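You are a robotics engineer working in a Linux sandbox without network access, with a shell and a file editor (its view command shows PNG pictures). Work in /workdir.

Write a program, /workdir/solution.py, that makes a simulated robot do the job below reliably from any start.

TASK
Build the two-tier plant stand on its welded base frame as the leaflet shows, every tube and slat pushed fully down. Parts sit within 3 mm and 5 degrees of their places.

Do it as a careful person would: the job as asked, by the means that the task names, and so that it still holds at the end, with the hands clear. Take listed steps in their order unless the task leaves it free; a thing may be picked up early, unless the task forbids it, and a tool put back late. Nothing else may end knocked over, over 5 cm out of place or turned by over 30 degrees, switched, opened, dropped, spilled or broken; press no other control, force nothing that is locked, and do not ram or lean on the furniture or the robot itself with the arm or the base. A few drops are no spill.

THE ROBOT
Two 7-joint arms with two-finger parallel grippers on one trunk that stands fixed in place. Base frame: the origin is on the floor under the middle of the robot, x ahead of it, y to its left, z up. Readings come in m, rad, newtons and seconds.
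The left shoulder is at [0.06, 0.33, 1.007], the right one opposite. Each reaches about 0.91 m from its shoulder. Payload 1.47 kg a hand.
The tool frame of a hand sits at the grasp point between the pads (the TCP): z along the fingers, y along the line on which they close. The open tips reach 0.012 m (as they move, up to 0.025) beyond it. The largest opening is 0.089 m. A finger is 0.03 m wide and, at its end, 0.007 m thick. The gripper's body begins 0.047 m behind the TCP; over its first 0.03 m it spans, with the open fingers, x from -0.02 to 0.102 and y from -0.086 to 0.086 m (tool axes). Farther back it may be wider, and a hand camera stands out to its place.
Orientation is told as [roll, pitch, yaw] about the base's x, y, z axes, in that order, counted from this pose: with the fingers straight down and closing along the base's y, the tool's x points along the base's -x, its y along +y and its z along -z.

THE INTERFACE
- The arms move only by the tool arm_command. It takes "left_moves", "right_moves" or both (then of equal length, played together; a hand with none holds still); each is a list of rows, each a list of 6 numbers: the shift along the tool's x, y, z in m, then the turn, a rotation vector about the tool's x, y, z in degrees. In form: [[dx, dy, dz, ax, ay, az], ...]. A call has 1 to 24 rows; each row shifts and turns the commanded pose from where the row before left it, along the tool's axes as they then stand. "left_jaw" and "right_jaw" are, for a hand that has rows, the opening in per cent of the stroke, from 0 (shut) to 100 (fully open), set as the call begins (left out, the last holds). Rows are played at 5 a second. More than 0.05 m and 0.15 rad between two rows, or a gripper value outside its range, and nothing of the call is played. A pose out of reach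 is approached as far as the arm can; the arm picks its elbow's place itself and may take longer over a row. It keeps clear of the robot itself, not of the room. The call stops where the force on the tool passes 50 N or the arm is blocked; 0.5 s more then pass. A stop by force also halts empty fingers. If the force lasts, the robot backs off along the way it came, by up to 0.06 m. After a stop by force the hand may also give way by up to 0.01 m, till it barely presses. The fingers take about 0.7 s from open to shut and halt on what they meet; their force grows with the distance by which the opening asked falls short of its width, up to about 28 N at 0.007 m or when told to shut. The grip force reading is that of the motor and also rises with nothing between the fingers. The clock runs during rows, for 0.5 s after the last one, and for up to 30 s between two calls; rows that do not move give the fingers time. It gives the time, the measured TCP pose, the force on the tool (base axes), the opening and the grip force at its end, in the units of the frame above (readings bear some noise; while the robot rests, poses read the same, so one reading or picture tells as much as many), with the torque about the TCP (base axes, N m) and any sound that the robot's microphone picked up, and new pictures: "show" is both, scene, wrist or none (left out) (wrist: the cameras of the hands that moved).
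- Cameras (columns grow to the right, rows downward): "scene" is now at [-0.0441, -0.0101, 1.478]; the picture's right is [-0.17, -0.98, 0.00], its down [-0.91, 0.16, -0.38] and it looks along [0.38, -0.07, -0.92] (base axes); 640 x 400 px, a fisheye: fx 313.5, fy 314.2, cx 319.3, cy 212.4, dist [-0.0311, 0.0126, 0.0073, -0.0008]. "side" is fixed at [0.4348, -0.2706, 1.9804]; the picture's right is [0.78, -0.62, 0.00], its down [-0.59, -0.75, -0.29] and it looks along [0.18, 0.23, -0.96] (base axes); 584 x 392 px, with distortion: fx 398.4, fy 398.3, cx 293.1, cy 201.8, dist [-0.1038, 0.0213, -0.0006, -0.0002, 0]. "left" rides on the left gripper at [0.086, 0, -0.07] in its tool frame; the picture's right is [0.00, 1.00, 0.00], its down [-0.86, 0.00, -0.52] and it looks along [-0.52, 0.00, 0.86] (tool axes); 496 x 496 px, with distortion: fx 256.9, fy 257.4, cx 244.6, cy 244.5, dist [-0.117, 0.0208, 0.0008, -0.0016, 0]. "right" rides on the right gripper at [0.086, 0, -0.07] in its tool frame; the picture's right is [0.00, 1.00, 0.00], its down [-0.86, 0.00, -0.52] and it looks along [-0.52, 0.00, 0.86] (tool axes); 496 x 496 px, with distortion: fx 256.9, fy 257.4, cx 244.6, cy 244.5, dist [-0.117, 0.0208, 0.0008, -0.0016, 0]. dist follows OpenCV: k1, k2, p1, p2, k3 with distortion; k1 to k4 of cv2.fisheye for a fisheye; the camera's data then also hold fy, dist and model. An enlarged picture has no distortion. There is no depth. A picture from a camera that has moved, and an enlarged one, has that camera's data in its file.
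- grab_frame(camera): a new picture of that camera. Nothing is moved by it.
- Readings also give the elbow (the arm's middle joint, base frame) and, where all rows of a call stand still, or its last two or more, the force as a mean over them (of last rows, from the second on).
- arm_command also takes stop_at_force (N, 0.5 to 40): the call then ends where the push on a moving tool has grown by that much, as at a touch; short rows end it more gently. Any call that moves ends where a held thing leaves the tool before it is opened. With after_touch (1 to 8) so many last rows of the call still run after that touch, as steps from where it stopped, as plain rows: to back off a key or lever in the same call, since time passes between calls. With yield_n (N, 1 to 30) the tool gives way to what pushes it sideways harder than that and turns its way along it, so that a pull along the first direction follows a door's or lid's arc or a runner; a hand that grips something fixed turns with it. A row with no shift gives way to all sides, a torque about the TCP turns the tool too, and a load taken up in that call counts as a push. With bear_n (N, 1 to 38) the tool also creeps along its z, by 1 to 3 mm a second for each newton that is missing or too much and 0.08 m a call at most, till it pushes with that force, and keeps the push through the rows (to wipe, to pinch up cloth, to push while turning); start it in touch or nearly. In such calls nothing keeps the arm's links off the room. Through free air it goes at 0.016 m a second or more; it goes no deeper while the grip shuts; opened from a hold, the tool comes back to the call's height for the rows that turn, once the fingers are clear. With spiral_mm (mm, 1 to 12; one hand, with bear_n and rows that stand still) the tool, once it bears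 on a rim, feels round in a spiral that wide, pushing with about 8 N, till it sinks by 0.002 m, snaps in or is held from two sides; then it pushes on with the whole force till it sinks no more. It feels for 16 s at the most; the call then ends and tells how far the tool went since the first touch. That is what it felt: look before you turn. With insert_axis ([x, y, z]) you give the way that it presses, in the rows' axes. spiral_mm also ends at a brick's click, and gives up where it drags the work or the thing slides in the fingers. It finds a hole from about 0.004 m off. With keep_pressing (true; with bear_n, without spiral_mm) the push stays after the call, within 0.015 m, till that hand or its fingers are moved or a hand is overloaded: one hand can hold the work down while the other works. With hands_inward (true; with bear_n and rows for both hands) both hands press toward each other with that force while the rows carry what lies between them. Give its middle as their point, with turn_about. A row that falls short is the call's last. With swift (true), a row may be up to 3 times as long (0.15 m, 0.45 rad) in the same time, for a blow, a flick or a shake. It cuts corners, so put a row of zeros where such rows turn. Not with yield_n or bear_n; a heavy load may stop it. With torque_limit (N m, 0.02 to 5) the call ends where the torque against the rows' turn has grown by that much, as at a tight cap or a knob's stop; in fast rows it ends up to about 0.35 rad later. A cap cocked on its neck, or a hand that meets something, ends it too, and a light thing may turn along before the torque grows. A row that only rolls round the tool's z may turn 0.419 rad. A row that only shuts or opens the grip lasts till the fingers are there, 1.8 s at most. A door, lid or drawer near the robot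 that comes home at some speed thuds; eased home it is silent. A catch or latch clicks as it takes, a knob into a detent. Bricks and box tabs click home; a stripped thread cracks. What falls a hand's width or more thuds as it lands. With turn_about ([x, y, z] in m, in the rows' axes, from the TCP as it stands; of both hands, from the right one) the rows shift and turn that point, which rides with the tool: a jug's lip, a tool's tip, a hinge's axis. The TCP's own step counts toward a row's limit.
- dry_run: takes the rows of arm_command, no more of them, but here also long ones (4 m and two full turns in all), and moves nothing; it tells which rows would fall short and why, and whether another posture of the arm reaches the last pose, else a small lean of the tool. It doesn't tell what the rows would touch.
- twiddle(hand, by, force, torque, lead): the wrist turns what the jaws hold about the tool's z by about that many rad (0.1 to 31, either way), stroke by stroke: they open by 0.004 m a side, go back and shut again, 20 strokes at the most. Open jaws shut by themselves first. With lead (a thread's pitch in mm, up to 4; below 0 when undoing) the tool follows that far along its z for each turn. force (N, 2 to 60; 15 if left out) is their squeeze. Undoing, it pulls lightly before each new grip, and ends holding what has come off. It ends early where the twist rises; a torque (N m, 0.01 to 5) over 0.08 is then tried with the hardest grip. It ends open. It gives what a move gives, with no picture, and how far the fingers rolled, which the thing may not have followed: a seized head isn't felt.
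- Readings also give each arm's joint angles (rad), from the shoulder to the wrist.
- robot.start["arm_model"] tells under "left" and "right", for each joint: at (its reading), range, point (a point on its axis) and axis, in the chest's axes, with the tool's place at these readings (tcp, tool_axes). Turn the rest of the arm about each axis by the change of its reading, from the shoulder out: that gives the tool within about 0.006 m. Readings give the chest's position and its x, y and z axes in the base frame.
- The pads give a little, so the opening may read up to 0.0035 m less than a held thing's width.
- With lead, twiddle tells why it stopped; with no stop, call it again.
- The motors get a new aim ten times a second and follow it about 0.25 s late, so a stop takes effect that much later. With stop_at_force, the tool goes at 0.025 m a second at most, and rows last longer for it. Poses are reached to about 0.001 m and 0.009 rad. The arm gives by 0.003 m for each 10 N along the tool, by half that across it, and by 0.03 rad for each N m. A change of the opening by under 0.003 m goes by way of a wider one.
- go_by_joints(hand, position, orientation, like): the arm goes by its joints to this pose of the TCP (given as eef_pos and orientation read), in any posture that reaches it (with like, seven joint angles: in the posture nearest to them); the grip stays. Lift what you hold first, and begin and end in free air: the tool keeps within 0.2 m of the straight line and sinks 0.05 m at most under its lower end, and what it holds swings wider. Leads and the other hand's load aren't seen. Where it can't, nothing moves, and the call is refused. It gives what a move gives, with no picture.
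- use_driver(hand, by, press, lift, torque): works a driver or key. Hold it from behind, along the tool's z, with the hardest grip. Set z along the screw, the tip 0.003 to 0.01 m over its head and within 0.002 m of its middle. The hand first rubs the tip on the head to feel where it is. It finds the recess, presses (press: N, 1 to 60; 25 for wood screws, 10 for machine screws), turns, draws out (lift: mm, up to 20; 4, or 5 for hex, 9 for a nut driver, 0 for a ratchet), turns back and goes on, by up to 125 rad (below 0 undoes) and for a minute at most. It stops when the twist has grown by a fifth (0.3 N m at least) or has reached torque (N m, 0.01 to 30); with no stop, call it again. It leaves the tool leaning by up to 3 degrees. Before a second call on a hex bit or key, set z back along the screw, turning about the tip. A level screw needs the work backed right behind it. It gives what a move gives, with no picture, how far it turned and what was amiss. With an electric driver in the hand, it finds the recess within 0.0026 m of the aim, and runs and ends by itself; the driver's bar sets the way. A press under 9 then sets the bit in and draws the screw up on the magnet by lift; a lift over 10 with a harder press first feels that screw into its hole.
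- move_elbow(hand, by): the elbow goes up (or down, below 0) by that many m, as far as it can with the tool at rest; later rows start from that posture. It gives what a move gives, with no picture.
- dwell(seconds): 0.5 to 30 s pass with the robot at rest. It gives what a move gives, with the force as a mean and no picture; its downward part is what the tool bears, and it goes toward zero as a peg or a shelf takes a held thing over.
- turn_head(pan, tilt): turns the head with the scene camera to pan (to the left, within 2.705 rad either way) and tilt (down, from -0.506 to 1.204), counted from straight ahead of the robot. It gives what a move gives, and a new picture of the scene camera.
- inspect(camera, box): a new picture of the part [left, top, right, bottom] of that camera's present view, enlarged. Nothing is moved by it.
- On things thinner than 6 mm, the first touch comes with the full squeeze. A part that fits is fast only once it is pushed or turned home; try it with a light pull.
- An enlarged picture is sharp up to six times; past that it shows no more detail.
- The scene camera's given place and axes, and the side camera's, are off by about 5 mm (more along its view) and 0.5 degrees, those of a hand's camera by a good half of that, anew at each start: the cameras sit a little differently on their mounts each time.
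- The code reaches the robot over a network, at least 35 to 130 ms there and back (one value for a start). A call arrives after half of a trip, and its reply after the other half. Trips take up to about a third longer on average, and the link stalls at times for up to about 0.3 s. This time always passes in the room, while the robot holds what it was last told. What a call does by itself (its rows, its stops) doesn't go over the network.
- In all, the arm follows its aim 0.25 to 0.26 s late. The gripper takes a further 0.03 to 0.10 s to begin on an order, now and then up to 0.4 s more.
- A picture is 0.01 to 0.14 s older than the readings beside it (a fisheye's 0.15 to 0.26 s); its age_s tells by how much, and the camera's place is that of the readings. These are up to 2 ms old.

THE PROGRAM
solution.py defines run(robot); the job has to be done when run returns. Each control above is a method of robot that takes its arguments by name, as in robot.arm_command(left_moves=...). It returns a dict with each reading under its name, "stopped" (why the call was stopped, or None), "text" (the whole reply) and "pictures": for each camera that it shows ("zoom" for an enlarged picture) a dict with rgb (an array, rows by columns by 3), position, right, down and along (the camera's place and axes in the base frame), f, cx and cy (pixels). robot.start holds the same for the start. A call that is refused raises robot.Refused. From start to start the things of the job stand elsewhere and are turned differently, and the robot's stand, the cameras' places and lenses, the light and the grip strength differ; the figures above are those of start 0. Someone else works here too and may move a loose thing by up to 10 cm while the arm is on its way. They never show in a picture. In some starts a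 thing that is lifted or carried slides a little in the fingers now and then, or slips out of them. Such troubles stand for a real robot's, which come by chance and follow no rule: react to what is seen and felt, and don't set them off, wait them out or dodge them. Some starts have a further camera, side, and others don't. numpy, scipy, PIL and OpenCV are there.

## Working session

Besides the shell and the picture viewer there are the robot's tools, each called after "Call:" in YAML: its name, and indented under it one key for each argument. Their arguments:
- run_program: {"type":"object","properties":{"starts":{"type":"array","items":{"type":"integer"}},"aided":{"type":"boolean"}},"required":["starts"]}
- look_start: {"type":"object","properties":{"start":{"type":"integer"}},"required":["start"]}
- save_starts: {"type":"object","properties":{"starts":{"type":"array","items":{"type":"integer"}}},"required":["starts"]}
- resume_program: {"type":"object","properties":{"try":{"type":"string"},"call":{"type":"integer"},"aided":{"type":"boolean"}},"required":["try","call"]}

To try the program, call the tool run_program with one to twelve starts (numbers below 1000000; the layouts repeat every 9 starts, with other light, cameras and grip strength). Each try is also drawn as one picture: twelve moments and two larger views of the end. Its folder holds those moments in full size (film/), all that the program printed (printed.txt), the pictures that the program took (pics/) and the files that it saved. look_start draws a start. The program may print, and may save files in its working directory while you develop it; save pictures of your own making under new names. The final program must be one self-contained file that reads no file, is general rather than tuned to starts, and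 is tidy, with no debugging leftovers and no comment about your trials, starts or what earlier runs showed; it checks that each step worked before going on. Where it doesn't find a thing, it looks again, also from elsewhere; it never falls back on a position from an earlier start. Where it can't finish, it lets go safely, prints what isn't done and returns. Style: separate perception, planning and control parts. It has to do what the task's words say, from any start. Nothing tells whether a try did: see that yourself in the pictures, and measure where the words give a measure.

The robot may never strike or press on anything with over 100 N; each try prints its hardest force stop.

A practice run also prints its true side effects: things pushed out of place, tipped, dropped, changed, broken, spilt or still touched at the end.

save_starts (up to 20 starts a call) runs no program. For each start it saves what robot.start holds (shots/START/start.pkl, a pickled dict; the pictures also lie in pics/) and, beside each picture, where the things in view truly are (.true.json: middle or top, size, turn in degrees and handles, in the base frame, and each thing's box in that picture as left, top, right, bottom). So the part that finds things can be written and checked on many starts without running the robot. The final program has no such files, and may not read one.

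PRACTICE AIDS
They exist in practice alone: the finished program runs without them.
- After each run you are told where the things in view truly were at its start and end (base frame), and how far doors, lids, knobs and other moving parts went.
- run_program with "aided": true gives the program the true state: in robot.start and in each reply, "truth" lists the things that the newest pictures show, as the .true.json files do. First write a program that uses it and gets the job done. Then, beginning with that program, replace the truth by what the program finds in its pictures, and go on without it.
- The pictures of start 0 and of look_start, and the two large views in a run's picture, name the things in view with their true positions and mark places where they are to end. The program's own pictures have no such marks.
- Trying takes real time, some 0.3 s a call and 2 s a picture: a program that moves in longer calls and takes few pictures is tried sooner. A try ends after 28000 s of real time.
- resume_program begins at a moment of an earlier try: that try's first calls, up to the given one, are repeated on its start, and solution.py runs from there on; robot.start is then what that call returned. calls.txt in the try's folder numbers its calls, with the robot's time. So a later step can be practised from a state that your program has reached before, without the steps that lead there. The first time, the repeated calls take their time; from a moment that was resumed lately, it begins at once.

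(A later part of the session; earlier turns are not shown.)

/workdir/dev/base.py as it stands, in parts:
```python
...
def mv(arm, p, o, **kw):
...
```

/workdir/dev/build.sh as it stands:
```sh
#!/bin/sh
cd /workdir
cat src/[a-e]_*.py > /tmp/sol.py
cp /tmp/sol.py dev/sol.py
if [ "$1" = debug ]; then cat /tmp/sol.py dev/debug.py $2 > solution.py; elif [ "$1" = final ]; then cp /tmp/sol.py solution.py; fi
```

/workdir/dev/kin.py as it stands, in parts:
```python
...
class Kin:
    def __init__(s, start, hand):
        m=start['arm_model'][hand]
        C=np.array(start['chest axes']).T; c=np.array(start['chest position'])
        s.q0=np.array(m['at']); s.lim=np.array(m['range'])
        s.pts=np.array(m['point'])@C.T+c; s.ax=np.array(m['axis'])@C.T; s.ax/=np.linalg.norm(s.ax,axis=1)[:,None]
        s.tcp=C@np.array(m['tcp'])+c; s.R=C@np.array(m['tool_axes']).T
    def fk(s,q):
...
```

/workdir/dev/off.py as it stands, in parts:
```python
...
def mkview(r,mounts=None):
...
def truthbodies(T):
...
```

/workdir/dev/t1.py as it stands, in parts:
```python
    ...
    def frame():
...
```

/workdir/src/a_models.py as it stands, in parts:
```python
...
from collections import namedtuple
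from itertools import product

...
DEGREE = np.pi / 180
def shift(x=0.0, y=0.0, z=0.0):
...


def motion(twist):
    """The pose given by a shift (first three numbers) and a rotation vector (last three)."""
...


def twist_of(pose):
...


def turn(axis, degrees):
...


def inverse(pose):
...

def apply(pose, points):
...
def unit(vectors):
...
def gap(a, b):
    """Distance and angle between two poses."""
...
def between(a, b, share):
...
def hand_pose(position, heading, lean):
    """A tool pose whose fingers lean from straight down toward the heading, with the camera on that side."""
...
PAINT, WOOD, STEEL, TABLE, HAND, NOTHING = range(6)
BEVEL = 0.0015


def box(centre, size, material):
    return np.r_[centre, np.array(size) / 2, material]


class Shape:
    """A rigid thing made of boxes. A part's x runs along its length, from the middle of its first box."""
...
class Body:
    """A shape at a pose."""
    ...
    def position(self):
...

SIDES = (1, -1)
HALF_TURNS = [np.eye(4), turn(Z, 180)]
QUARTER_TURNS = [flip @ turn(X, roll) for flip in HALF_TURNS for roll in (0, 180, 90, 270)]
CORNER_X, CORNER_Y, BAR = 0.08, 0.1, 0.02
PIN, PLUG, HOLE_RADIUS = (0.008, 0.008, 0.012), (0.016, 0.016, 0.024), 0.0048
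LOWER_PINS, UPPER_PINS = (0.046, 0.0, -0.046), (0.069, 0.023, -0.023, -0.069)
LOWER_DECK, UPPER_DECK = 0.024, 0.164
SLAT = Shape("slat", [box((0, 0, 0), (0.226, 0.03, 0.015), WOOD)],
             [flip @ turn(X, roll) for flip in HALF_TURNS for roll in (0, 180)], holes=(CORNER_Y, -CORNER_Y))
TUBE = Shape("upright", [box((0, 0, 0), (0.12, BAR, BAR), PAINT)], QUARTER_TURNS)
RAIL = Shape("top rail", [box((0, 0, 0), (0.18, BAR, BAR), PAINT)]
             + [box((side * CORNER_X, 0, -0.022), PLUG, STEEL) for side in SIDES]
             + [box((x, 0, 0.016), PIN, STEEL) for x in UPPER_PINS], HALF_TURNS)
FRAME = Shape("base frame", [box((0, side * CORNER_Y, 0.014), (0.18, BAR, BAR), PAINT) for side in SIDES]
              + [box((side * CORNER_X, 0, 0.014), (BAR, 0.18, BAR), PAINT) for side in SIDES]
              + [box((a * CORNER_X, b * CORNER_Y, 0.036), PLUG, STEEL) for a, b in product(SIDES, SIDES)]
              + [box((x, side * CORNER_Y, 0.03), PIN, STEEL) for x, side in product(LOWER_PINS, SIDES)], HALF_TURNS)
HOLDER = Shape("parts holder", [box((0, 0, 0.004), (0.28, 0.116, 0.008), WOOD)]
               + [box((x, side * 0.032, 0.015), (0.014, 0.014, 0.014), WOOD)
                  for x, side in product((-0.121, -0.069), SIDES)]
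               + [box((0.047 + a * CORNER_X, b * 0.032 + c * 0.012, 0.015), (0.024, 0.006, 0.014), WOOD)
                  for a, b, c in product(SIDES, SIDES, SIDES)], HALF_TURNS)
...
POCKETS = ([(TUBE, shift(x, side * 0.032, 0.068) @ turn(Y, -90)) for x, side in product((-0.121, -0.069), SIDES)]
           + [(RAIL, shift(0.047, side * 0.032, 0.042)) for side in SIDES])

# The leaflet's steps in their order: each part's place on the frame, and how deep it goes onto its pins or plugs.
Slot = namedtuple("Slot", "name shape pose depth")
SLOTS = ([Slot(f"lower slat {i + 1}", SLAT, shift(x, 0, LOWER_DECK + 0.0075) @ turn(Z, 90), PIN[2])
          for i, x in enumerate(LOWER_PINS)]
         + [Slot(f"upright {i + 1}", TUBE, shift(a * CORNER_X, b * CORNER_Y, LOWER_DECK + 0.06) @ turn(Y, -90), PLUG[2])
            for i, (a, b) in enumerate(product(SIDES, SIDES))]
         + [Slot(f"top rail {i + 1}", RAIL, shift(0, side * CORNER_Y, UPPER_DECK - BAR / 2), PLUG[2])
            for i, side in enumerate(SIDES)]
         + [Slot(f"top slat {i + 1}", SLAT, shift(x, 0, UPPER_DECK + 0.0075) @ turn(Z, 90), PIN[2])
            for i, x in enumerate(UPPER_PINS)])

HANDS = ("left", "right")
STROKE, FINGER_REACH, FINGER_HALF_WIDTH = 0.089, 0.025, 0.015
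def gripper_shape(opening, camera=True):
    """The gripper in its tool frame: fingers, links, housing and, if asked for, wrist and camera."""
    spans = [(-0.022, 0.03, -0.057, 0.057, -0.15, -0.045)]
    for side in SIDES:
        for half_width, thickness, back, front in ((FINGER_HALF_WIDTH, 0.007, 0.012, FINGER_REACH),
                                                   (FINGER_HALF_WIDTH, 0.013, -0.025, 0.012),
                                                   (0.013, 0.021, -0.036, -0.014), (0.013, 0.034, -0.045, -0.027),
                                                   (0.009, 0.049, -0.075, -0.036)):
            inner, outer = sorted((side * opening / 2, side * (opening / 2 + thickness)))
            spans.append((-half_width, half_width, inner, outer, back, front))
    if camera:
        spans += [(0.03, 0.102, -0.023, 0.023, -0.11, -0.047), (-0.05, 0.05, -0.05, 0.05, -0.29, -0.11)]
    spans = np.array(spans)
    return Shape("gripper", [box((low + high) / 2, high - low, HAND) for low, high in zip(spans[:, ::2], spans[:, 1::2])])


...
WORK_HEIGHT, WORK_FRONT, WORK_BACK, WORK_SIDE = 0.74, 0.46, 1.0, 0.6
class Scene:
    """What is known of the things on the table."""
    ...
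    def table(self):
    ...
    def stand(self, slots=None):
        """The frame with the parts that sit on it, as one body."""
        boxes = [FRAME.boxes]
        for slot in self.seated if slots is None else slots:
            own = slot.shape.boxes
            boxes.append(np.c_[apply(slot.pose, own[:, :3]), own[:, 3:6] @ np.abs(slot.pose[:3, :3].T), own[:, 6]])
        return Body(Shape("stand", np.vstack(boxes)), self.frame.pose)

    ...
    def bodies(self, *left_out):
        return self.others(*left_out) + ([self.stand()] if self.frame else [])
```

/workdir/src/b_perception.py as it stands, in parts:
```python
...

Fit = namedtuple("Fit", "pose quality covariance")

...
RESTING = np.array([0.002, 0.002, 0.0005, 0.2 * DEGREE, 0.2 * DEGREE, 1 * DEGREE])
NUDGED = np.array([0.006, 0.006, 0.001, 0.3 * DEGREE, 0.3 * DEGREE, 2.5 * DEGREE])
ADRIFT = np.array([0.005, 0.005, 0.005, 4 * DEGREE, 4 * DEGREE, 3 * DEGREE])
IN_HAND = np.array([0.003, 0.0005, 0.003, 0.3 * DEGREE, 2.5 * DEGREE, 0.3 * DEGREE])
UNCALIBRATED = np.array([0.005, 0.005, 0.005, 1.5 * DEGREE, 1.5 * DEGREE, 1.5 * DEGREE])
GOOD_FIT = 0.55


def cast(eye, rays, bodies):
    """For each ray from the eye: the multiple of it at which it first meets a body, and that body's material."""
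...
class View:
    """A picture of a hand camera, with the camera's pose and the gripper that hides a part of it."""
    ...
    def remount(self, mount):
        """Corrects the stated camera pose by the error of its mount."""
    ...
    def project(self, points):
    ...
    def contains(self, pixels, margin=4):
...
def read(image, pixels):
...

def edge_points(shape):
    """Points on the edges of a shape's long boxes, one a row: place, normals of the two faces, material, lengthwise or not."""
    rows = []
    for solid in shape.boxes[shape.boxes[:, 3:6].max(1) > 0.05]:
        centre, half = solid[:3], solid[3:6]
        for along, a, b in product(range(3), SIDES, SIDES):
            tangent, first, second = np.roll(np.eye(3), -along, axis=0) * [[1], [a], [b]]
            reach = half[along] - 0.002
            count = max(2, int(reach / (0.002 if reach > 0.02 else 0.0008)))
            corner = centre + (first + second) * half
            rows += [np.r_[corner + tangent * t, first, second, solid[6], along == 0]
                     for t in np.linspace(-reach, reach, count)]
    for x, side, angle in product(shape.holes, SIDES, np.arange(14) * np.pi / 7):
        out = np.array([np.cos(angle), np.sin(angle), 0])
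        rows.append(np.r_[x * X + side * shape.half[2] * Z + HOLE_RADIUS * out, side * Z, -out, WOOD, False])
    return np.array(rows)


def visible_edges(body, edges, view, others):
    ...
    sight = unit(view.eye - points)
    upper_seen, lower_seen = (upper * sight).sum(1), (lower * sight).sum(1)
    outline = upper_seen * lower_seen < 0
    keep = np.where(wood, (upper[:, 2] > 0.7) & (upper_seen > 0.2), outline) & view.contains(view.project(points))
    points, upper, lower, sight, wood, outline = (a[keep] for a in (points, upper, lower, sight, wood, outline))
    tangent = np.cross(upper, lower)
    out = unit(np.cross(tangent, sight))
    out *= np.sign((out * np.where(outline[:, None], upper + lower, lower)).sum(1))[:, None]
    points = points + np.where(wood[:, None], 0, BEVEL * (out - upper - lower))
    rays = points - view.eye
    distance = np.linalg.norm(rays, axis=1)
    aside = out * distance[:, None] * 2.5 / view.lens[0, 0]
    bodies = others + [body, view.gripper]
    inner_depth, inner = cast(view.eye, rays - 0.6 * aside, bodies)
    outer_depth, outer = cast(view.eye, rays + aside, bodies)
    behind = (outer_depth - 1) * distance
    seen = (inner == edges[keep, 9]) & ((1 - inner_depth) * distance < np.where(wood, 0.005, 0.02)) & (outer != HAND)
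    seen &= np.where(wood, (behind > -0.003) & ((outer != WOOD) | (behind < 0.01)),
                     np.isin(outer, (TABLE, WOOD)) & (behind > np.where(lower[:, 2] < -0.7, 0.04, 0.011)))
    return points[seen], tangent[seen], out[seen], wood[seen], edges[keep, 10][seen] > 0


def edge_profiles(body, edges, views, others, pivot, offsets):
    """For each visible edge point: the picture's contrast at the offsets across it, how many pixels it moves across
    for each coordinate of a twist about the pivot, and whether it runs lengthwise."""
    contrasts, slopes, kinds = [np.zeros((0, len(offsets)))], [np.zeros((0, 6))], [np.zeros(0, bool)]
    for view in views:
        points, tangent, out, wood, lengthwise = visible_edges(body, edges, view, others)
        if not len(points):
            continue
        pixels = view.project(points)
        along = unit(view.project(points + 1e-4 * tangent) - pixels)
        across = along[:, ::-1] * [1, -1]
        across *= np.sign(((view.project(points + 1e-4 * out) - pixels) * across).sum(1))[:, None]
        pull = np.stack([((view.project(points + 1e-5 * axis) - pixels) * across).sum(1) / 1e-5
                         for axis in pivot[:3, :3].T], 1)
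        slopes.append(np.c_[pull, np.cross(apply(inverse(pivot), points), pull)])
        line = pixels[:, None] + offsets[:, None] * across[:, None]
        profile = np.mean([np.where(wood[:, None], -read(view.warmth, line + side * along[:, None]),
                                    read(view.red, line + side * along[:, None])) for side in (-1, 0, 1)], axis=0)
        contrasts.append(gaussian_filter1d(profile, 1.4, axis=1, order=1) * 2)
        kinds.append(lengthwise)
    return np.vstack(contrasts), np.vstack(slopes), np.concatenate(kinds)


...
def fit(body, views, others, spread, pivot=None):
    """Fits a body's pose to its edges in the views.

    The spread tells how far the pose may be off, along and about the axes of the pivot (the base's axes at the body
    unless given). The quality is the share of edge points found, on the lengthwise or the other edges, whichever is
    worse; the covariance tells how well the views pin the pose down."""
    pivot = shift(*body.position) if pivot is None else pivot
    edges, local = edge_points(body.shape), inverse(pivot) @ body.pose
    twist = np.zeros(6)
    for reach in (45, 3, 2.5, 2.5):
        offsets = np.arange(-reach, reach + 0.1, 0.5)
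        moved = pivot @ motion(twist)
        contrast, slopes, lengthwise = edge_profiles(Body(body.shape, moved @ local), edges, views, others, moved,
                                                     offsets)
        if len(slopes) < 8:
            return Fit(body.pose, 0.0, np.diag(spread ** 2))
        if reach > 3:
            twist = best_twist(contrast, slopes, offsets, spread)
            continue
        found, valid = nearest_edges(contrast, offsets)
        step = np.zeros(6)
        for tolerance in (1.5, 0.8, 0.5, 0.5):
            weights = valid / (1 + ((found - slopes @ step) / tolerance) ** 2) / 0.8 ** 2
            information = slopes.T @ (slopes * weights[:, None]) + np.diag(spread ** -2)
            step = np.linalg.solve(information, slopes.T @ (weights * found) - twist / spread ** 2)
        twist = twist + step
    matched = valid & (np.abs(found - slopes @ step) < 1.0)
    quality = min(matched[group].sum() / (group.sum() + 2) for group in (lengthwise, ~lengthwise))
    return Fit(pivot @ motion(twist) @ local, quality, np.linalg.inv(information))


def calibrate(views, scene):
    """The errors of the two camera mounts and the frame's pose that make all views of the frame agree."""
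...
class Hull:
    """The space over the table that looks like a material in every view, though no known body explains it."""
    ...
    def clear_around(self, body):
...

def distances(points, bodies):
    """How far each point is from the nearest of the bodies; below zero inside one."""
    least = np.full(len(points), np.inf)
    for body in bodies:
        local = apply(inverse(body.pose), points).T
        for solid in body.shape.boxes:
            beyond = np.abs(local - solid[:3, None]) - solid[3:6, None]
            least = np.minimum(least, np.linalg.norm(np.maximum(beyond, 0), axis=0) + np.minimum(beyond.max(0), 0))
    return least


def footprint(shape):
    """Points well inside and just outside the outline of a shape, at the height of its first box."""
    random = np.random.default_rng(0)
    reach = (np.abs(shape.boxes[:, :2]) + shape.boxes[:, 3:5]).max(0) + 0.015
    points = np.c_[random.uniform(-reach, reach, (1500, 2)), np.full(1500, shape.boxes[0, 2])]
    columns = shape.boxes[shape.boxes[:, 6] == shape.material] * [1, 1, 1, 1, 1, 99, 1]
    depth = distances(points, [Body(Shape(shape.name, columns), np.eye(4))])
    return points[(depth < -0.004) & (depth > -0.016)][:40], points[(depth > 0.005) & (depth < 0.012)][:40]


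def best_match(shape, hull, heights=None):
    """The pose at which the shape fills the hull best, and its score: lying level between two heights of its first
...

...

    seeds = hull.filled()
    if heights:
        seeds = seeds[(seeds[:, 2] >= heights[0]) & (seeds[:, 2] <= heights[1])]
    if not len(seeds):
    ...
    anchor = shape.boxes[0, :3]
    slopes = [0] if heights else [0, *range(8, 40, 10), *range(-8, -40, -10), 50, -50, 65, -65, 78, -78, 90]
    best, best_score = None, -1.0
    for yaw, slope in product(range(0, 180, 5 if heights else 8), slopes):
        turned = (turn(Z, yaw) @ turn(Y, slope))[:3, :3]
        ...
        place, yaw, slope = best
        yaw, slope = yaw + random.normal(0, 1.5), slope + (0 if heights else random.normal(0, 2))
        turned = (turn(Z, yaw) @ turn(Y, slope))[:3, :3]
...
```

View /tmp/m.png

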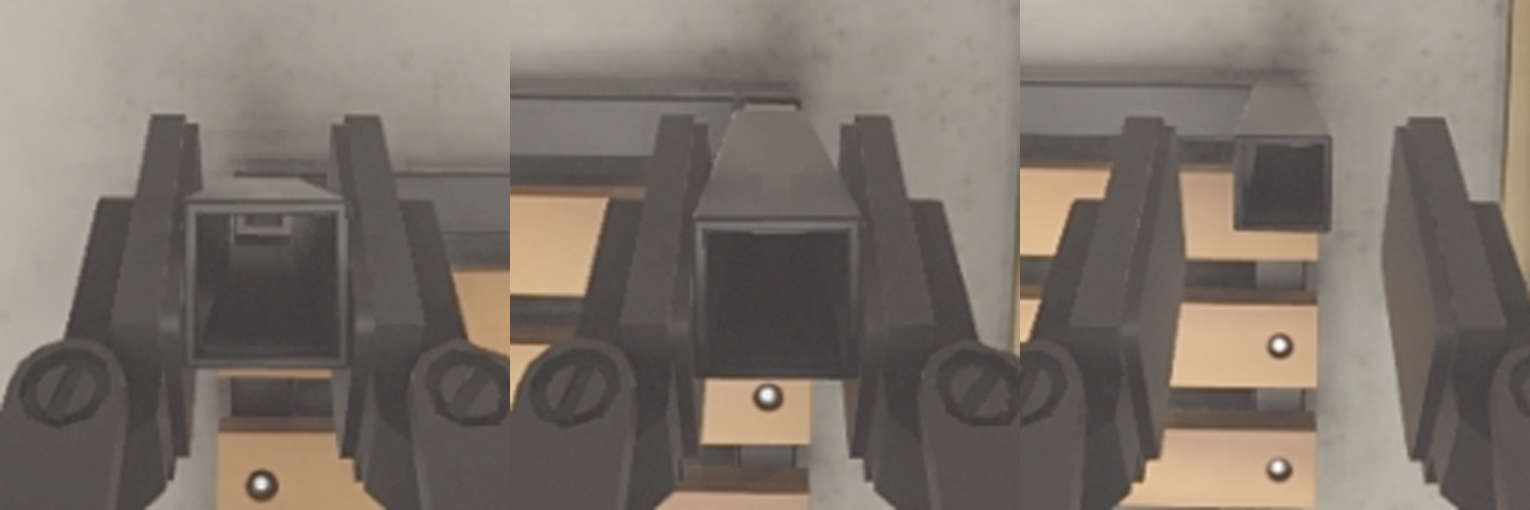

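```bash
cd /workdir && python - <<'E'
s=open('src/a_models.py').read()
s=s.replace('''BEVEL = 0.0015


def box(centre, size, material):
    return np.r_[centre, np.array(size) / 2, material]
''','''

def box(centre, size, material, bevel=0.0):
    return np.r_[centre, np.array(size) / 2, material, bevel]
''')
s=s.replace("CORNER_X, CORNER_Y, BAR = 0.08, 0.1, 0.02","CORNER_X, CORNER_Y, BAR, BEVEL, WALL = 0.08, 0.1, 0.02, 0.0015, 0.0015")
s=s.replace('''RAIL = Shape("top rail", [box((0, 0, 0), (0.18, BAR, BAR), PAINT)]''','''HOLLOW_TUBE = Shape("upright", [box(axis * side * (BAR - WALL) / 2, 2 * TUBE.half - axis * (BAR - WALL), PAINT)
                                for axis, side in product((Y, Z), SIDES)])
RAIL = Shape("top rail", [box((0, 0, 0), (0.18, BAR, BAR), PAINT, BEVEL)]''')
s=s.replace("(0.18, BAR, BAR), PAINT) for side in SIDES]","(0.18, BAR, BAR), PAINT, BEVEL) for side in SIDES]").replace("(BAR, 0.18, BAR), PAINT) for side in SIDES]","(BAR, 0.18, BAR), PAINT, BEVEL) for side in SIDES]")
s=s.replace("np.abs(slot.pose[:3, :3].T), own[:, 6]])","np.abs(slot.pose[:3, :3].T), own[:, 6:]])")
s=s.replace('''        for half_width, thickness, back, front in ((FINGER_HALF_WIDTH, 0.007, 0.012, FINGER_REACH),
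                                                   (FINGER_HALF_WIDTH, 0.013, -0.025, 0.012),
''','''        for half_width, thickness, back, front in ((FINGER_HALF_WIDTH, 0.007, -0.025, FINGER_REACH),
                                                   (0.01, 0.013, -0.025, 0.011),
''')
s=s.replace('''Slot = namedtuple("Slot", "name shape pose depth")
SLOTS = ([Slot(f"lower slat {i + 1}", SLAT, shift(x, 0, LOWER_DECK + 0.0075) @ turn(Z, 90), PIN[2])
          for i, x in enumerate(LOWER_PINS)]
         + [Slot(f"upright {i + 1}", TUBE, shift(a * CORNER_X, b * CORNER_Y, LOWER_DECK + 0.06) @ turn(Y, -90), PLUG[2])
            for i, (a, b) in enumerate(product(SIDES, SIDES))]
         + [Slot(f"top rail {i + 1}", RAIL, shift(0, side * CORNER_Y, UPPER_DECK - BAR / 2), PLUG[2])
            for i, side in enumerate(SIDES)]
         + [Slot(f"top slat {i + 1}", SLAT, shift(x, 0, UPPER_DECK + 0.0075) @ turn(Z, 90), PIN[2])
            for i, x in enumerate(UPPER_PINS)])
''','''STEPS = [[Slot(f"lower slat {i + 1}", SLAT, shift(x, 0, LOWER_DECK + SLAT.half[2]) @ turn(Z, 90), PIN[2])
          for i, x in enumerate(LOWER_PINS)],
         [Slot(f"upright {i + 1}", TUBE, shift(a * CORNER_X, b * CORNER_Y, LOWER_DECK + 0.06) @ turn(Y, -90), PLUG[2])
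          for i, (a, b) in enumerate(product(SIDES, SIDES))],
         [Slot(f"top rail {i + 1}", RAIL, shift(0, side * CORNER_Y, UPPER_DECK - BAR / 2), PLUG[2])
          for i, side in enumerate(SIDES)],
         [Slot(f"top slat {i + 1}", SLAT, shift(x, 0, UPPER_DECK + SLAT.half[2]) @ turn(Z, 90), PIN[2])
          for i, x in enumerate(UPPER_PINS)]]
SLOTS = [slot for step in STEPS for slot in step]
''')
s=s.replace("# The leaflet's steps in their order: each part's place on the frame, and how deep it goes onto its pins or plugs.","# The leaflet's steps in their order.")
s=s.replace('''SIDES = (1, -1)
''','''class Slot:
    """A part's place on the frame, and how deep it goes onto its pins or plugs there."""

    def __init__(self, name, shape, pose, depth):
        self.name, self.shape, self.pose, self.depth = name, shape, pose, depth


SIDES = (1, -1)
''')
s=s.replace('''        return self.others(*left_out) + ([self.stand()] if self.frame else [])
''','''        return self.others(*left_out) + ([self.stand()] if self.frame else [])

    def open_slots(self):
        """The places still to be filled in the first unfinished step."""
        unfilled = ([slot for slot in step if slot not in self.seated] for step in STEPS)
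        return next((slots for slots in unfilled if slots), [])

    def missing(self, shape):
        """How many parts of a shape are neither on the stand nor known to lie about."""
        return (sum(slot.shape is shape for slot in SLOTS if slot not in self.seated)
                - sum(part.shape is shape for part in self.loose))
''')
s=s.replace("from itertools import product","from functools import cache\nfrom itertools import product")
open('src/a_models.py','w').write(s)

s=open('src/b_perception.py').read()
s=s.replace('Fit = namedtuple("Fit", "pose quality covariance")','Fit = namedtuple("Fit", "pose quality missed covariance")')
s=s.replace("material, lengthwise or not.","material, bevel, and\n    whether the edge runs lengthwise.")
s=s.replace("first, second, solid[6], along == 0]","first, second, solid[6:], along == 0]").replace("side * Z, -out, WOOD, False]","side * Z, -out, WOOD, 0, False]")
s=s.replace("points = points + np.where(wood[:, None], 0, BEVEL * (out - upper - lower))","points = points + edges[keep, 10:11] * (out - upper - lower)")
s=s.replace("edges[keep, 10][seen] > 0","edges[keep, 11][seen] > 0")
s=s.replace("line = pixels[:, None] + offsets[:, None] * across[:, None]","line = pixels[:, None] + (offsets + np.where(wood, GLARE, -GLARE)[:, None])[..., None] * across[:, None]")
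s=s.replace("GOOD_FIT = 0.55","GOOD_FIT = 0.55\nGLARE = 0.15  # pixels by which the light side of an edge spills over the dark one")
s=s.replace("return Fit(body.pose, 0.0, np.diag(spread ** 2))","return Fit(body.pose, 0.0, 0.0, np.diag(spread ** 2))")
s=s.replace("return Fit(pivot @ motion(twist) @ local, quality, np.linalg.inv(information))","return Fit(pivot @ motion(twist) @ local, quality, (~matched).sum() / (len(matched) + 10), np.linalg.inv(information))")
s=s.replace("worse; the covariance tells how well the views pin the pose down.","worse. Missed is the share of all that should show and don't. The covariance tells how well the views pin the\n    pose down.")
s=s.replace("* [1, 1, 1, 1, 1, 99, 1]","* [1, 1, 1, 1, 1, 99, 1, 1]")
s=s.replace("def edge_points(shape):","@cache\ndef edge_points(shape):")
s+='''def lowered(body, height):
    """The body's pose when it is moved up or down until its lowest point is at that height."""
    boxes = body.shape.boxes
    lowest = (apply(body.pose, boxes[:, :3])[:, 2] - boxes[:, 3:6] @ np.abs(body.pose[2, :3])).min()
    return shift(z=height - lowest) @ body.pose


def plug_contrast(rail, views, others):
    """How clearly the pictures show something at a rail's pins and plugs."""
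    steel = Shape("plugs", rail.shape.boxes[rail.shape.boxes[:, 6] == STEEL])
    points = apply(rail.pose, surface_points(steel, 0.003))
    contrast = [0.0]
    for view in views:
        depth, material = cast(view.eye, points - view.eye, others + [rail, view.gripper])
        pixels = view.project(points)
        shown = view.contains(pixels) & (material == STEEL)
        slope = np.hypot(*np.gradient(cv2.GaussianBlur(view.red, (0, 0), 0.8)))
        contrast += list(read(slope, pixels[shown]))
    return np.mean(contrast)


def identify(shape, pose, level, views, scene):
    """Tries the ways in which a part may lie about a rough pose of its long axis; the best Fit."""
    others = scene.bodies()
    if level:
        rolls = {SLAT: (0, 90), TUBE: (0,), RAIL: (0, 90)}[shape]
        fits = [fit(Body(shape, lowered(Body(shape, pose @ turn(X, roll)), scene.height)), views, others, NUDGED)
                for roll in rolls]
    else:
        guesses = [pose @ turn(X, roll) for roll in range(0, 180 if shape is SLAT else 90, 30)]
        fits = [fit(Body(shape, guess), views, others, ADRIFT, guess) for guess in guesses]
        fits = [fit(Body(shape, found.pose), views, others, ADRIFT / 2, found.pose) for found in fits]
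    best = max(fits, key=lambda found: found.quality)
    if shape is RAIL:
        poses = [best.pose @ turn(X, roll) for roll in (0, 90, 180, 270)]
        poses = [pose for pose in poses if lowered(Body(RAIL, pose), scene.height)[2, 3] < pose[2, 3] + 0.005] or poses
        best = best._replace(pose=max(poses, key=lambda pose: plug_contrast(Body(RAIL, pose), views, others)))
    return best


def facing_away(pose):
    """Of the two poses that a half turn makes alike, the one whose x points away from the robot."""
    return pose if pose[0, 0] >= 0 else pose @ HALF_TURNS[1]


def levelled(pose, height):
    return shift(pose[0, 3], pose[1, 3], height) @ turn(Z, np.arctan2(pose[1, 0], pose[0, 0]) / DEGREE)


def first_sight(views, scene):
    """The frame's pose while the table's height and the camera mounts are known only roughly, or None."""
    pose, score = best_match(FRAME, Hull(PAINT, views, scene, scene.others()), scene.height + np.array([-0.01, 0.04]))
    if score < 0.5:
        return None
    for spread in (UNCALIBRATED * [1, 1, 2.5, 0.2, 0.2, 2], UNCALIBRATED * [0.5, 0.5, 1, 0.2, 0.2, 0.5]):
        pose = fit(Body(FRAME, pose), views, [], spread).pose
        scene.height = pose[2, 3]
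    return facing_away(levelled(pose, scene.height))


def table_front(views, scene):
    """Where the light table top ends toward the robot."""
    xs, ys = np.arange(WORK_FRONT - 0.04, WORK_FRONT + 0.16, 0.002), np.linspace(-0.45, 0.45, 19)
    points = np.array([(x, y, scene.height) for y in ys for x in xs])
    rises = []
    for view in views:
        pixels = view.project(points)
        free = view.contains(pixels) & np.isinf(cast(view.eye, points - view.eye, [view.gripper])[0])
        light, free = np.log(read(view.red, pixels) + 10).reshape(len(ys), -1), free.reshape(len(ys), -1)
        rises.append(np.where(free[:, 4:] & free[:, :-4], light[:, 4:] - light[:, :-4], 0))
    return xs[2 + np.mean(rises, axis=(0, 1)).argmax()]


def update_stand(views, scene, others, spread=RESTING):
    """Fits the stand where it was last seen; whether it is there."""
    found = fit(scene.stand(), views, others, spread)
    if found.quality > GOOD_FIT:
        scene.frame.pose = levelled(found.pose, scene.height)
    return found.quality > GOOD_FIT


def search_stand(views, scene):
    hull = Hull(PAINT, views, scene, [scene.table()])
    pose, _ = best_match(FRAME, hull, scene.height + np.array([0.01, 0.02]))
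    if pose is None:
        return False
    last = scene.frame.pose
    scene.frame.pose = levelled(min((pose @ half for half in HALF_TURNS), key=lambda p: gap(p, last)[1]), scene.height)
    if update_stand(views, scene, scene.others(), NUDGED):
        return True
    scene.frame.pose = last
    return False


def parts_in_pockets(holder, views, scene):
    """The uprights and rails that stand in the holder at this pose and aren't known yet."""
    expected = [Body(shape, holder.pose @ pocket) for shape, pocket in POCKETS if scene.missing(shape) > 0]
    expected = [part for part in expected if all(gap(part.pose, known.pose)[0] > 0.015 for known in scene.loose)]
    around = scene.bodies(scene.holder) + [holder]
    fits = [(part, fit(part, views, around + [other for other in expected if other is not part], RESTING))
            for part in expected]
    return [Body(part.shape, found.pose) for part, found in fits if found.quality > GOOD_FIT]


def update_holder(views, scene):
    """Finds the holder, where it was or anywhere, and what it holds."""
    found = scene.holder and fit(scene.holder, views, scene.bodies(scene.holder), NUDGED)
    if found and found.missed < 0.4:
        holders = [Body(HOLDER, levelled(found.pose, scene.height))]
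    else:
        last, scene.holder = scene.holder, None
        pose, score = best_match(HOLDER, Hull(WOOD, views, scene, scene.bodies()), scene.height + np.array([0.002, 0.01]))
        if score < 0.5:
            scene.holder = last
            return
        pose = fit(Body(HOLDER, levelled(pose, scene.height)), views, scene.bodies(), NUDGED).pose
        holders = [Body(HOLDER, levelled(pose, scene.height) @ half) for half in HALF_TURNS]
        holders.sort(key=lambda holder: gap(holder.pose, last.pose)[1] if last else 0)
    scene.holder, parts = max(((holder, parts_in_pockets(holder, views, scene)) for holder in holders),
                              key=lambda choice: len(choice[1]))
    scene.loose += parts


def search_parts(shape, views, scene):
    """Looks for the missing parts of a shape: first lying level on the table, then in any attitude."""
    for level in (True, False):
        if scene.missing(shape) <= 0:
            return
        hull, failures = Hull(shape.material, views, scene, scene.bodies()), 0
        while scene.missing(shape) > 0 and failures < 3:
            pose, score = best_match(shape, hull, scene.height + np.array([0.005, 0.012]) if level else None)
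            if score < 0.3:
                break
            found = identify(shape, pose, level, views, scene)
            hull.clear_around(Body(shape, pose))
            is_new = all(gap(found.pose, known.pose)[0] > 0.012 for known in scene.loose)
            if found.quality > GOOD_FIT + 0.05 and is_new:
                scene.loose.append(Body(shape, found.pose))
            else:
                failures += 1


def misplacement(slot, views, scene):
    """Fits a part at its place on the stand: the Fit, and how far the worse of its ends is from there."""
    place = Body(slot.shape, scene.frame.pose @ slot.pose)
    others = scene.others() + [scene.stand([other for other in scene.seated if other is not slot])]
    found = fit(place, views, others, ON_PINS)
    ends = np.array([X, -X]) * slot.shape.half[0]
    return found, np.linalg.norm(apply(found.pose, ends) - apply(place.pose, ends), axis=1).max()


def take_stock(views, scene):
    """Brings the scene up to date from views of the whole table; whether the stand was found."""
    if not update_stand(views, scene, scene.others(), NUDGED) and not search_stand(views, scene):
        return False
    for part in list(scene.loose):
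        found = fit(part, views, scene.bodies(part), RESTING)
        if found.quality > GOOD_FIT:
            part.pose = found.pose
        else:
            scene.loose.remove(part)
    for slot in reversed(SLOTS):
        if slot in scene.seated or slot in scene.open_slots():
            found, error = misplacement(slot, views, scene)
            if slot in scene.seated and (found.missed > 0.55 or (found.quality > GOOD_FIT and error > 0.005)):
                scene.seated.remove(slot)
            elif slot not in scene.seated and scene.missing(slot.shape) > 0 and found.quality > 0.7 and error < 0.003:
                scene.seated.append(slot)
    update_holder(views, scene)
    for shape in (RAIL, TUBE, SLAT):
        search_parts(shape, views, scene)
    return True


def fit_in_hand(shape, pose, view, scene):
    """Fits a held part, which may have slid or swung between the pads, and may have been gripped off its middle."""
    body = Body(HOLLOW_TUBE if shape is TUBE else shape, pose)
    others = scene.bodies()
    best = fit(body, [view], others, IN_HAND, view.tool)
    if best.quality > 0.75:
        return best
    for slide, swing in product((0, -0.02, 0.02, -0.04, 0.04), (0, -12, 12)):
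        body.pose = view.tool @ turn(Y, swing) @ inverse(view.tool) @ pose @ shift(slide)
        found = fit(body, [view], others, IN_HAND * [2, 1, 2, 1, 2, 1], view.tool)
        if found.quality > max(best.quality + 0.1, GOOD_FIT):
            best = found
    return best


'''
s=s.replace("ADRIFT = np.array([0.005, 0.005, 0.005, 4 * DEGREE, 4 * DEGREE, 3 * DEGREE])","ADRIFT = np.array([0.005, 0.004, 0.005, 8 * DEGREE, 3 * DEGREE, 2 * DEGREE])\nON_PINS = np.array([0.001, 0.001, 0.003, 1.5 * DEGREE, 1.5 * DEGREE, 0.7 * DEGREE])")
s=s.replace("    if heights:\n        seeds =","    level = heights is not None\n    if level:\n        seeds =").replace("[0] if heights else","[0] if level else").replace("5 if heights else 8","5 if level else 8").replace("0 if heights else","0 if level else")
s=s.replace('''        pose = fit(Body(FRAME, pose), views, [], spread).pose
        scene.height = pose[2, 3]
''','''        scene.height = min(scene.height, pose[2, 3])
        pose = fit(Body(FRAME, pose), views, scene.others(), spread).pose
    scene.height = pose[2, 3]
''')
# distances and surface points belong with the models
i=s.index("def distances("); j=s.index("def footprint(")
dist=s[i:j]; s=s[:i]+s[j:]
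i=s.index("def lowered("); j=s.index("def plug_contrast(")
low=s[i:j]; s=s[:i]+s[j:]
open('src/b_perception.py','w').write(s)
a=open('src/a_models.py').read()
a=a.replace('''class Slot:''',dist+'''def surface_points(shape, spacing):
    """Points all over the faces of a shape's boxes; on big boxes they lie farther apart."""
    points = []
    for solid in shape.boxes:
        counts = np.clip(np.ceil(2 * solid[3:6] / max(spacing, solid[3:6].min() * 0.6)), 1, 16).astype(int) + 1
        lattice = np.array(list(product(*(np.linspace(-1, 1, count) for count in counts))))
        points.append(solid[:3] + lattice[np.abs(lattice).max(1) == 1] * solid[3:6])
    return np.vstack(points)


'''+low+'class Slot:')
open('src/a_models.py','w').write(a)
E
cat > src/c_planning.py <<'E'
# ======================================================================================================================
# Planning
# ======================================================================================================================

class Kinematics:
    """The joints of one arm, from the model that the robot gives."""

    EASY = np.array([0, 0.6, 0, 1.6, 0, 0.6, 0])
    WEIGHTS = np.array([1, 1, 1, 1, 1, 1, 0.3])
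    HAND_LENGTH, WRIST_OFFSET, ARM_LENGTH = 0.247, 0.076, 0.649

    def __init__(self, start, hand):
        model = start["arm_model"][hand]
        chest = shift(*start["chest position"])
        chest[:3, :3] = np.array(start["chest axes"]).T
        tool = shift(*model["tcp"])
        tool[:3, :3] = np.array(model["tool_axes"]).T
        self.tool = chest @ tool
        self.zero, self.limits = np.array(model["at"]), np.array(model["range"]).T + [[0.12], [-0.12]]
        self.points = apply(chest, np.array(model["point"]))
        self.axes = unit(np.array(model["axis"]) @ chest[:3, :3].T)

    def forward(self, joints):
        """The tool's pose, and a point on each joint's axis with that axis."""
        pose, points, axes = np.eye(4), np.empty((7, 3)), np.empty((7, 3))
        for i, angle in enumerate(joints - self.zero):
            points[i], axes[i] = apply(pose, self.points[i]), pose[:3, :3] @ self.axes[i]
            step = np.eye(4)
            step[:3, :3] = cv2.Rodrigues(self.axes[i] * angle)[0]
            step[:3, 3] = self.points[i] - step[:3, :3] @ self.points[i]
            pose = pose @ step
        return pose @ self.tool, points, axes

    def slack(self, tools):
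        """How much nearer the shoulder the wrist can be than at full stretch, for one tool pose or many."""
        fingers = tools[..., :3, 2]
        reach = tools[..., :3, 3] - self.HAND_LENGTH * fingers - self.points[0]
        along = (reach * fingers).sum(-1)
        across = np.sqrt(np.maximum((reach * reach).sum(-1) - along ** 2, 0))
        return self.ARM_LENGTH - np.hypot(along, across - self.WRIST_OFFSET)

    def descend(self, goal, joints):
        """Joint angles that reach the goal, found from the given ones and drawn toward an easy posture, or None."""
        for rounds_left in range(70, -1, -1):
            pose, points, axes = self.forward(joints)
            error = np.r_[goal[:3, 3] - pose[:3, 3], 0.2 * cv2.Rodrigues(goal[:3, :3] @ pose[:3, :3].T)[0].ravel()]
            jacobian = np.r_[np.cross(axes, pose[:3, 3] - points).T, 0.2 * axes.T]
            solver = jacobian.T @ np.linalg.inv(jacobian @ jacobian.T + 1e-4 * np.eye(6))
            ease = (self.EASY - joints) * self.WEIGHTS * (0.15 if rounds_left > 20 else 0)
            step = solver @ (error - jacobian @ ease) + ease
            joints = np.clip(joints + step * min(1, 0.35 / (np.abs(step).max() + 1e-9)), *self.limits)
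        return joints if np.linalg.norm(error) < 0.001 else None

    def posture(self, goal):
        """An easy posture for the goal that keeps the arm off the walls, or None."""
        if self.slack(goal) < 0.003:
            return None
        for wrist in ((0, 0.6, 0), (0, 0.6, 2.4), (0, 0.6, -2.4), (1.4, 1, 0), (-1.4, 1, 0), (0, -0.8, 0)):
            joints = self.descend(goal, np.r_[self.EASY[:4], wrist])
            if joints is not None and np.abs(joints - self.EASY)[[0, 2]].max() < 1.5:
                if np.abs(self.spine(joints)[:, 1]).max() < WORK_SIDE - ARM_RADIUS:
                    return joints
        return None

    def spine(self, joints):
        """Points along the arm from the elbow to the wrist."""
        points = self.forward(joints)[1]
        return np.r_[np.linspace(points[3], points[4], 8), np.linspace(points[4], points[6], 3)]


ARM_RADIUS = 0.06
Grasp = namedtuple("Grasp", "pose width cost")
Target = namedtuple("Target", "pose slot cost")
Access = namedtuple("Access", "tool opening way")
Move = namedtuple("Move", "hand part grasp pick target")


@cache
def gripper_points(opening):
    """Points on the gripper at an opening, and the room that each should keep."""
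    points = surface_points(gripper_shape(opening), 0.006)
    return points, np.interp(points[:, 2], [-0.11, -0.03, 0], [0.008, 0.004, 0.0005])


@cache
def part_points(shape):
    return surface_points(shape, 0.008)


@cache
def grasps(shape):
    """The ways to grip a part across its length, as tool poses in the part's frame."""
    pad = np.array(list(product(np.linspace(-FINGER_HALF_WIDTH, FINGER_HALF_WIDTH, 16), [0],
                                np.linspace(-0.02, FINGER_REACH, 24))))
    if shape is TUBE:
        leans, offsets, usual = (-60, -52, -45, -30, -15, 0, 15, 30), (0.036, 0.02, 0), -60
    else:
        leans, offsets, usual = (30, 20, 38, 10, 45, 0, 55, -15, -30), (0, 0.02, -0.02, 0.045, -0.045), 30
    found = []
    for lean, offset, overlap, roll in product(leans, offsets, (0.007, -0.002), (0, 90, 180, 270)):
        width, height = 2 * shape.half[[1, 2] if roll % 180 == 0 else [2, 1]]
        tool = hand_pose((0, 0, 0), 0, lean)
        tool[2, 3] = -height / 2 - overlap - apply(tool, pad)[:, 2].min()
        touching = apply(tool, pad)
        tool[0, 3] = offset - touching[np.abs(touching[:, 2]) < height / 2, 0].mean()
        tool = turn(X, roll) @ tool
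        room = distances(apply(tool, gripper_points(round(width + 0.005, 4))[0]), [Body(shape, np.eye(4))]).min()
        cost = abs(lean - usual) / 40 + abs(offset - offsets[0]) / 0.03 + 0.3 * (overlap < 0)
        if room > 0.002:
            found += [Grasp(half @ tool, round(width, 4), cost) for half in HALF_TURNS]
    return found


def keep_out(scene):
    """The walls at the sides, and the back of the table, where the leaflet stands."""
    walls = [box((0.7, side * (WORK_SIDE + 0.1), 1), (1.4, 0.2, 2), NOTHING) for side in SIDES]
    return Body(Shape("bounds", walls + [box((1.11, 0, scene.height), (0.4, 0.57, 0.54), NOTHING)]), np.eye(4))


def is_clear(tools, points, margins, bodies):
    """Whether points that ride with the tool keep their margins from the bodies at all these tool poses."""
    for tool in tools:
        placed = apply(tool, points)
        centre, radius = (placed.max(0) + placed.min(0)) / 2, np.linalg.norm(np.ptp(placed, axis=0)) / 2
        for body in bodies:
            beyond = np.abs(apply(inverse(body.pose), centre) - body.shape.boxes[:, :3]) - body.shape.boxes[:, 3:6]
            near = body.shape.boxes[np.linalg.norm(np.maximum(beyond, 0), axis=1) < radius + np.max(margins)]
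            if len(near) and (distances(placed, [Body(Shape("near", near), body.pose)]) < margins).any():
                return False
    return True


def along(tool, way, lengths):
    return [shift(*(way * length)) @ tool for length in lengths]


class Planner:
    """Chooses hands, grasps and paths that are within reach and clear of everything known."""

    WAY_LENGTH = 0.06

    def __init__(self, start, scene):
        self.scene = scene
        self.arms = {hand: Kinematics(start, hand) for hand in HANDS}

    def obstacles(self, *left_out):
        return self.scene.bodies(*left_out) + [keep_out(self.scene)]

    def strain(self, hand, tools):
        """How awkward tool poses are for a hand; infinite where they plainly can't be taken."""
        slack = self.arms[hand].slack(tools)
        outward = SIDES[HANDS.index(hand)]
        corners = np.array([(0.102, 0, -0.047), (0, 0.05, -0.04), (0, -0.05, -0.04), (0, 0, FINGER_REACH)])
        lowest = (tools[..., 2, :3] @ corners.T).min(-1) + tools[..., 2, 3]
        cost = (np.maximum(0.04 - slack, 0) * 25 + np.maximum(tools[..., 2, 2] + 0.75, 0)
                + np.maximum(-tools[..., 0, 0], 0) + np.maximum(-tools[..., 2, 0], 0)
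                + np.maximum(outward * tools[..., 1, 2], 0) + np.maximum(-outward * tools[..., 1, 3], 0) * 3)
        return np.where((slack > 0.012) & (tools[..., 2, 2] < 0.2) & (lowest > self.scene.height), cost, np.inf)

    def access(self, hand, tool, width, obstacles):
        """The opening and the way by which the hand can come to a gripping pose and leave it, or None."""
        closing = tool[:3, 1]
        ways = ([unit(Z - closing[2] * closing)] if abs(closing[2]) < 0.8 else []) + [-tool[:3, 2]]
        if not is_clear([tool], *gripper_points(round(width + 0.006, 4)), obstacles):
            return None
        for way, extra in product(ways, (0.016, 0.01, 0.006)):
            opening = round(width + extra, 4)
            path = along(tool, way, np.linspace(0, self.WAY_LENGTH, 6))
            if is_clear(path, *gripper_points(opening), obstacles) and self.arms[hand].slack(path[-1]) > 0.005:
                joints = self.arms[hand].posture(tool)
                if joints is None or distances(self.arms[hand].spine(joints), obstacles[:-1]).min() < ARM_RADIUS:
                    return None
                return Access(tool, opening, way)
        return None

    def pick(self, hand, part, grasp):
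        """The Access for taking a part with a grasp and lifting it, or None."""
        obstacles = self.obstacles(part)
        tool = part.pose @ grasp.pose
        access = self.access(hand, tool, grasp.width, obstacles)
        if access and is_clear(along(tool, Z, (0.02, 0.04)), *gripper_points(grasp.width), obstacles):
            return access
        return None

    def place(self, hand, part, grasp, target):
        """The Access for setting a held part down on a target from above and letting it go, or None."""
        obstacles = self.obstacles(part)
        tool = target.pose @ grasp.pose
        lowering = along(tool, Z, (0.0, 0.02, 0.04))
        if self.arms[hand].slack(lowering[-1]) < 0.005 or not is_clear(lowering, *gripper_points(grasp.width), obstacles):
            return None
        others = [other for other in self.scene.loose if other is not part]
        if not is_clear(along(target.pose, Z, (0.0, 0.02, 0.04)), part_points(part.shape), 0.002, others):
            return None
        return self.access(hand, tool, grasp.width, obstacles)

    def slot_targets(self, slots):
        return [Target(self.scene.frame.pose @ slot.pose @ symmetry, slot, 1.5 * rank)
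                for rank, slot in enumerate(slots) for symmetry in slot.shape.symmetries]

    def best_move(self, parts, targets, stand_in=None):
        """The easiest way to bring one of the parts to one of the targets with a single grasp, or None.

        A stand-in names the real part when the one given is only imagined."""
        options = grasps(parts[0].shape)
        poses, costs = np.array([grasp.pose for grasp in options]), np.array([grasp.cost for grasp in options])
        picking = np.array([[self.strain(hand, part.pose @ poses) + self.reluctance(part) for part in parts]
                            for hand in HANDS])
        placing = np.array([[self.strain(hand, target.pose @ poses) + target.cost for target in targets]
                            for hand in HANDS])
        total = picking[:, :, None] + placing[:, None] + costs
        picks, places = {}, {}
        for _ in range(2500):
            h, p, t, g = np.unravel_index(total.argmin(), total.shape)
            if np.isinf(total[h, p, t, g]):
                break
            hand, part = HANDS[h], parts[p]
            if (h, p, g) not in picks:
                picks[h, p, g] = self.pick(hand, part, options[g])
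            if not picks[h, p, g]:
                total[h, p, :, g] = np.inf
            elif self.place(hand, part, options[g], targets[t]):
                return Move(hand, part, options[g], picks[h, p, g], targets[t])
            else:
                total[h, p, t, g] = np.inf
        return None

    def reluctance(self, part):
        """Parts that lie on or by the stand go first, then the nearer ones."""
        offset = np.abs(apply(inverse(self.scene.frame.pose), part.position))
        return -6.0 if offset[0] < CORNER_X + 0.04 and offset[1] < CORNER_Y + 0.03 else 2 * offset[1] + 2 * part.position[0]

    def resting_places(self, part):
        """Free places on the table for a part, each as its pose at rest and the Targets that lead to that."""
        shape, scene = part.shape, self.scene
        attitudes = {SLAT: [np.eye(4)], TUBE: [turn(Y, -90), np.eye(4)], RAIL: [turn(X, 90), turn(X, -90)]}[shape]
        spots = product((0.68, 0.62, 0.75), (0.24, -0.24, 0.3, -0.3, 0.37, -0.37, 0.44, -0.44), (0, 45, -45, 90))
        obstacles = self.obstacles(part)[1:]
        for (x, y, yaw), attitude in product(sorted(spots, key=lambda spot: (abs(spot[2]), abs(spot[1]))), attitudes):
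            rest = lowered(Body(shape, shift(x, y) @ turn(Z, yaw) @ attitude), scene.height)
            on_table = apply(rest, part_points(shape))[:, 0].min() > scene.front + 0.04
            if on_table and is_clear([rest], part_points(shape), 0.03, obstacles):
                tilts = (0, 45, -45) if shape is SLAT else (0,)
                poses = [(lowered(Body(shape, rest @ turn(X, tilt)), scene.height + 0.007 * (tilt != 0)), abs(tilt) / 15)
                         for tilt in tilts]
                yield rest, [Target(pose @ symmetry, None, cost) for pose, cost in poses for symmetry in shape.symmetries]

    def set_aside(self, part, slots=None):
        """A move that puts a part on a free place, from which one of the slots can be filled if any are given."""
        for tries, (rest, targets) in enumerate(self.resting_places(part)):
            if tries > 30:
                break
            move = self.best_move([part], targets)
            if move and slots:
                now, part.pose = part.pose, rest
                onward = self.best_move([part], self.slot_targets(slots))
                part.pose = now
                move = onward and move
            if move:
                return move
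        return None

    def next_move(self, slots):
        """The move that fills one of the slots, or else brings a part to where that can be done; or None."""
        parts = sorted((part for part in self.scene.loose if part.shape is slots[0].shape), key=self.reluctance)
        if not parts:
            return None
        for choice in ([parts[:1]] if self.reluctance(parts[0]) < 0 else []) + [parts]:
            move = self.best_move(choice, self.slot_targets(slots)) or self.set_aside(choice[0], slots)
            if move:
                return move
        return None

    def route(self, hand, start, goal, points, margin):
        """Poses above the start and the goal between which the points that ride with the tool pass over everything."""
        obstacles = self.scene.bodies()
        lowest, route = max(start[2, 3], goal[2, 3]), None
        for height in np.arange(lowest, max(lowest + 0.01, self.scene.height + 0.4), 0.02):
            ends = [shift(z=height - pose[2, 3]) @ pose for pose in (start, goal)]
            if route and min(self.arms[hand].slack(end) for end in ends) < 0.003:
                break
            route = ends
            distance, angle = gap(*ends)
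            path = [between(*ends, share) for share in np.linspace(0, 1, 2 + int((distance + 0.12 * angle) / 0.02))]
            if is_clear(path, points, margin, obstacles) and is_clear(path[1:-1], points, 0.0, [keep_out(self.scene)]):
                break
        return route

    def inspection_pose(self, hand, tool, part):
        """A tool pose near the given one at which a held upright hangs over bare table and shows its lower end."""
        things = self.scene.bodies()[1:]
        offsets = sorted(product(np.arange(-0.06, 0.07, 0.015), repeat=2), key=lambda offset: np.hypot(*offset))
        for offset in offsets:
            moved = shift(*offset, 0)
            eye, foot = apply(moved @ tool, np.array([0.086, 0, -0.07])), apply(moved, part.position - TUBE.half[0] * Z)
            behind = foot + (foot - eye) * (self.scene.height - foot[2]) / (foot[2] - eye[2])
            if (behind[0] > self.scene.front + 0.03 and distances(np.linspace(foot, behind, 5), things).min() > 0.022
                    and self.arms[hand].slack(moved @ tool) > 0.008
                    and is_clear([moved @ tool], *gripper_points(BAR), things)):
                return moved @ tool
        return tool

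    def building_place(self):
        """The frame's pose for building, near enough for the hands to lie along the slats, and what is in the way."""
        now, options = self.scene.frame.pose, []
        points = apply(shift(z=0.001), part_points(FRAME))
        for y in (0, 0.01, -0.01, 0.02, -0.02):
            goal = shift(BUILDING_DISTANCE, y, self.scene.height)
            path = [between(now, goal, share) for share in np.linspace(0.2, 1, 5)]
            options.append((goal, [body for body in self.scene.others()[1:] if not is_clear(path, points, 0.008, [body])]))
        return min(options, key=lambda option: len(option[1]))


BUILDING_DISTANCE = 0.655


E
cat > src/d_control.py <<'E'
# ======================================================================================================================
# Control
# ======================================================================================================================

class Setback(Exception):
    """Something didn't go as planned, and the scene has to be looked over."""


class Arm:
    """Moves one arm and checks each reply."""

    FINGERS_DOWN = np.diag([-1.0, 1.0, -1.0])
    STILL = [0.0] * 6

    def __init__(self, robot, hand):
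        self.robot, self.hand = robot, hand
        self.mount = np.zeros(6)
        self.held_width = None
        self.note(robot.start)

    def note(self, reply):
        """Takes the readings of a reply; whether the call ended at a touch that it was asked to feel for."""
        self.tool = shift(*reply[f"{self.hand}_eef_pos"])
        self.tool[:3, :3] = Rotation.from_euler("xyz", reply[f"{self.hand}_orientation"]).as_matrix() @ self.FINGERS_DOWN
        self.opening = reply[f"{self.hand}_grip_width"]
        self.joints = np.array(reply[f"{self.hand}_joint angles"])
        stopped = reply["stopped"] or ""
        if self.held_width and ("left the tool" in stopped or self.opening < self.held_width / 2):
            self.held_width = None
            raise Setback(f"the part slipped out of the {self.hand} hand")
        if "blocked" in stopped or "passed its limit" in stopped:
            raise Setback(f"the {self.hand} arm was stopped: {stopped}")
        return bool(stopped)

    def command(self, rows, opening=None, **options):
        options[f"{self.hand}_moves"] = rows
        if opening is not None:
            options[f"{self.hand}_jaw"] = float(np.clip(100 * opening / STROKE, 0, 100))
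        try:
            return self.robot.arm_command(**options)
        except self.robot.Refused as refusal:
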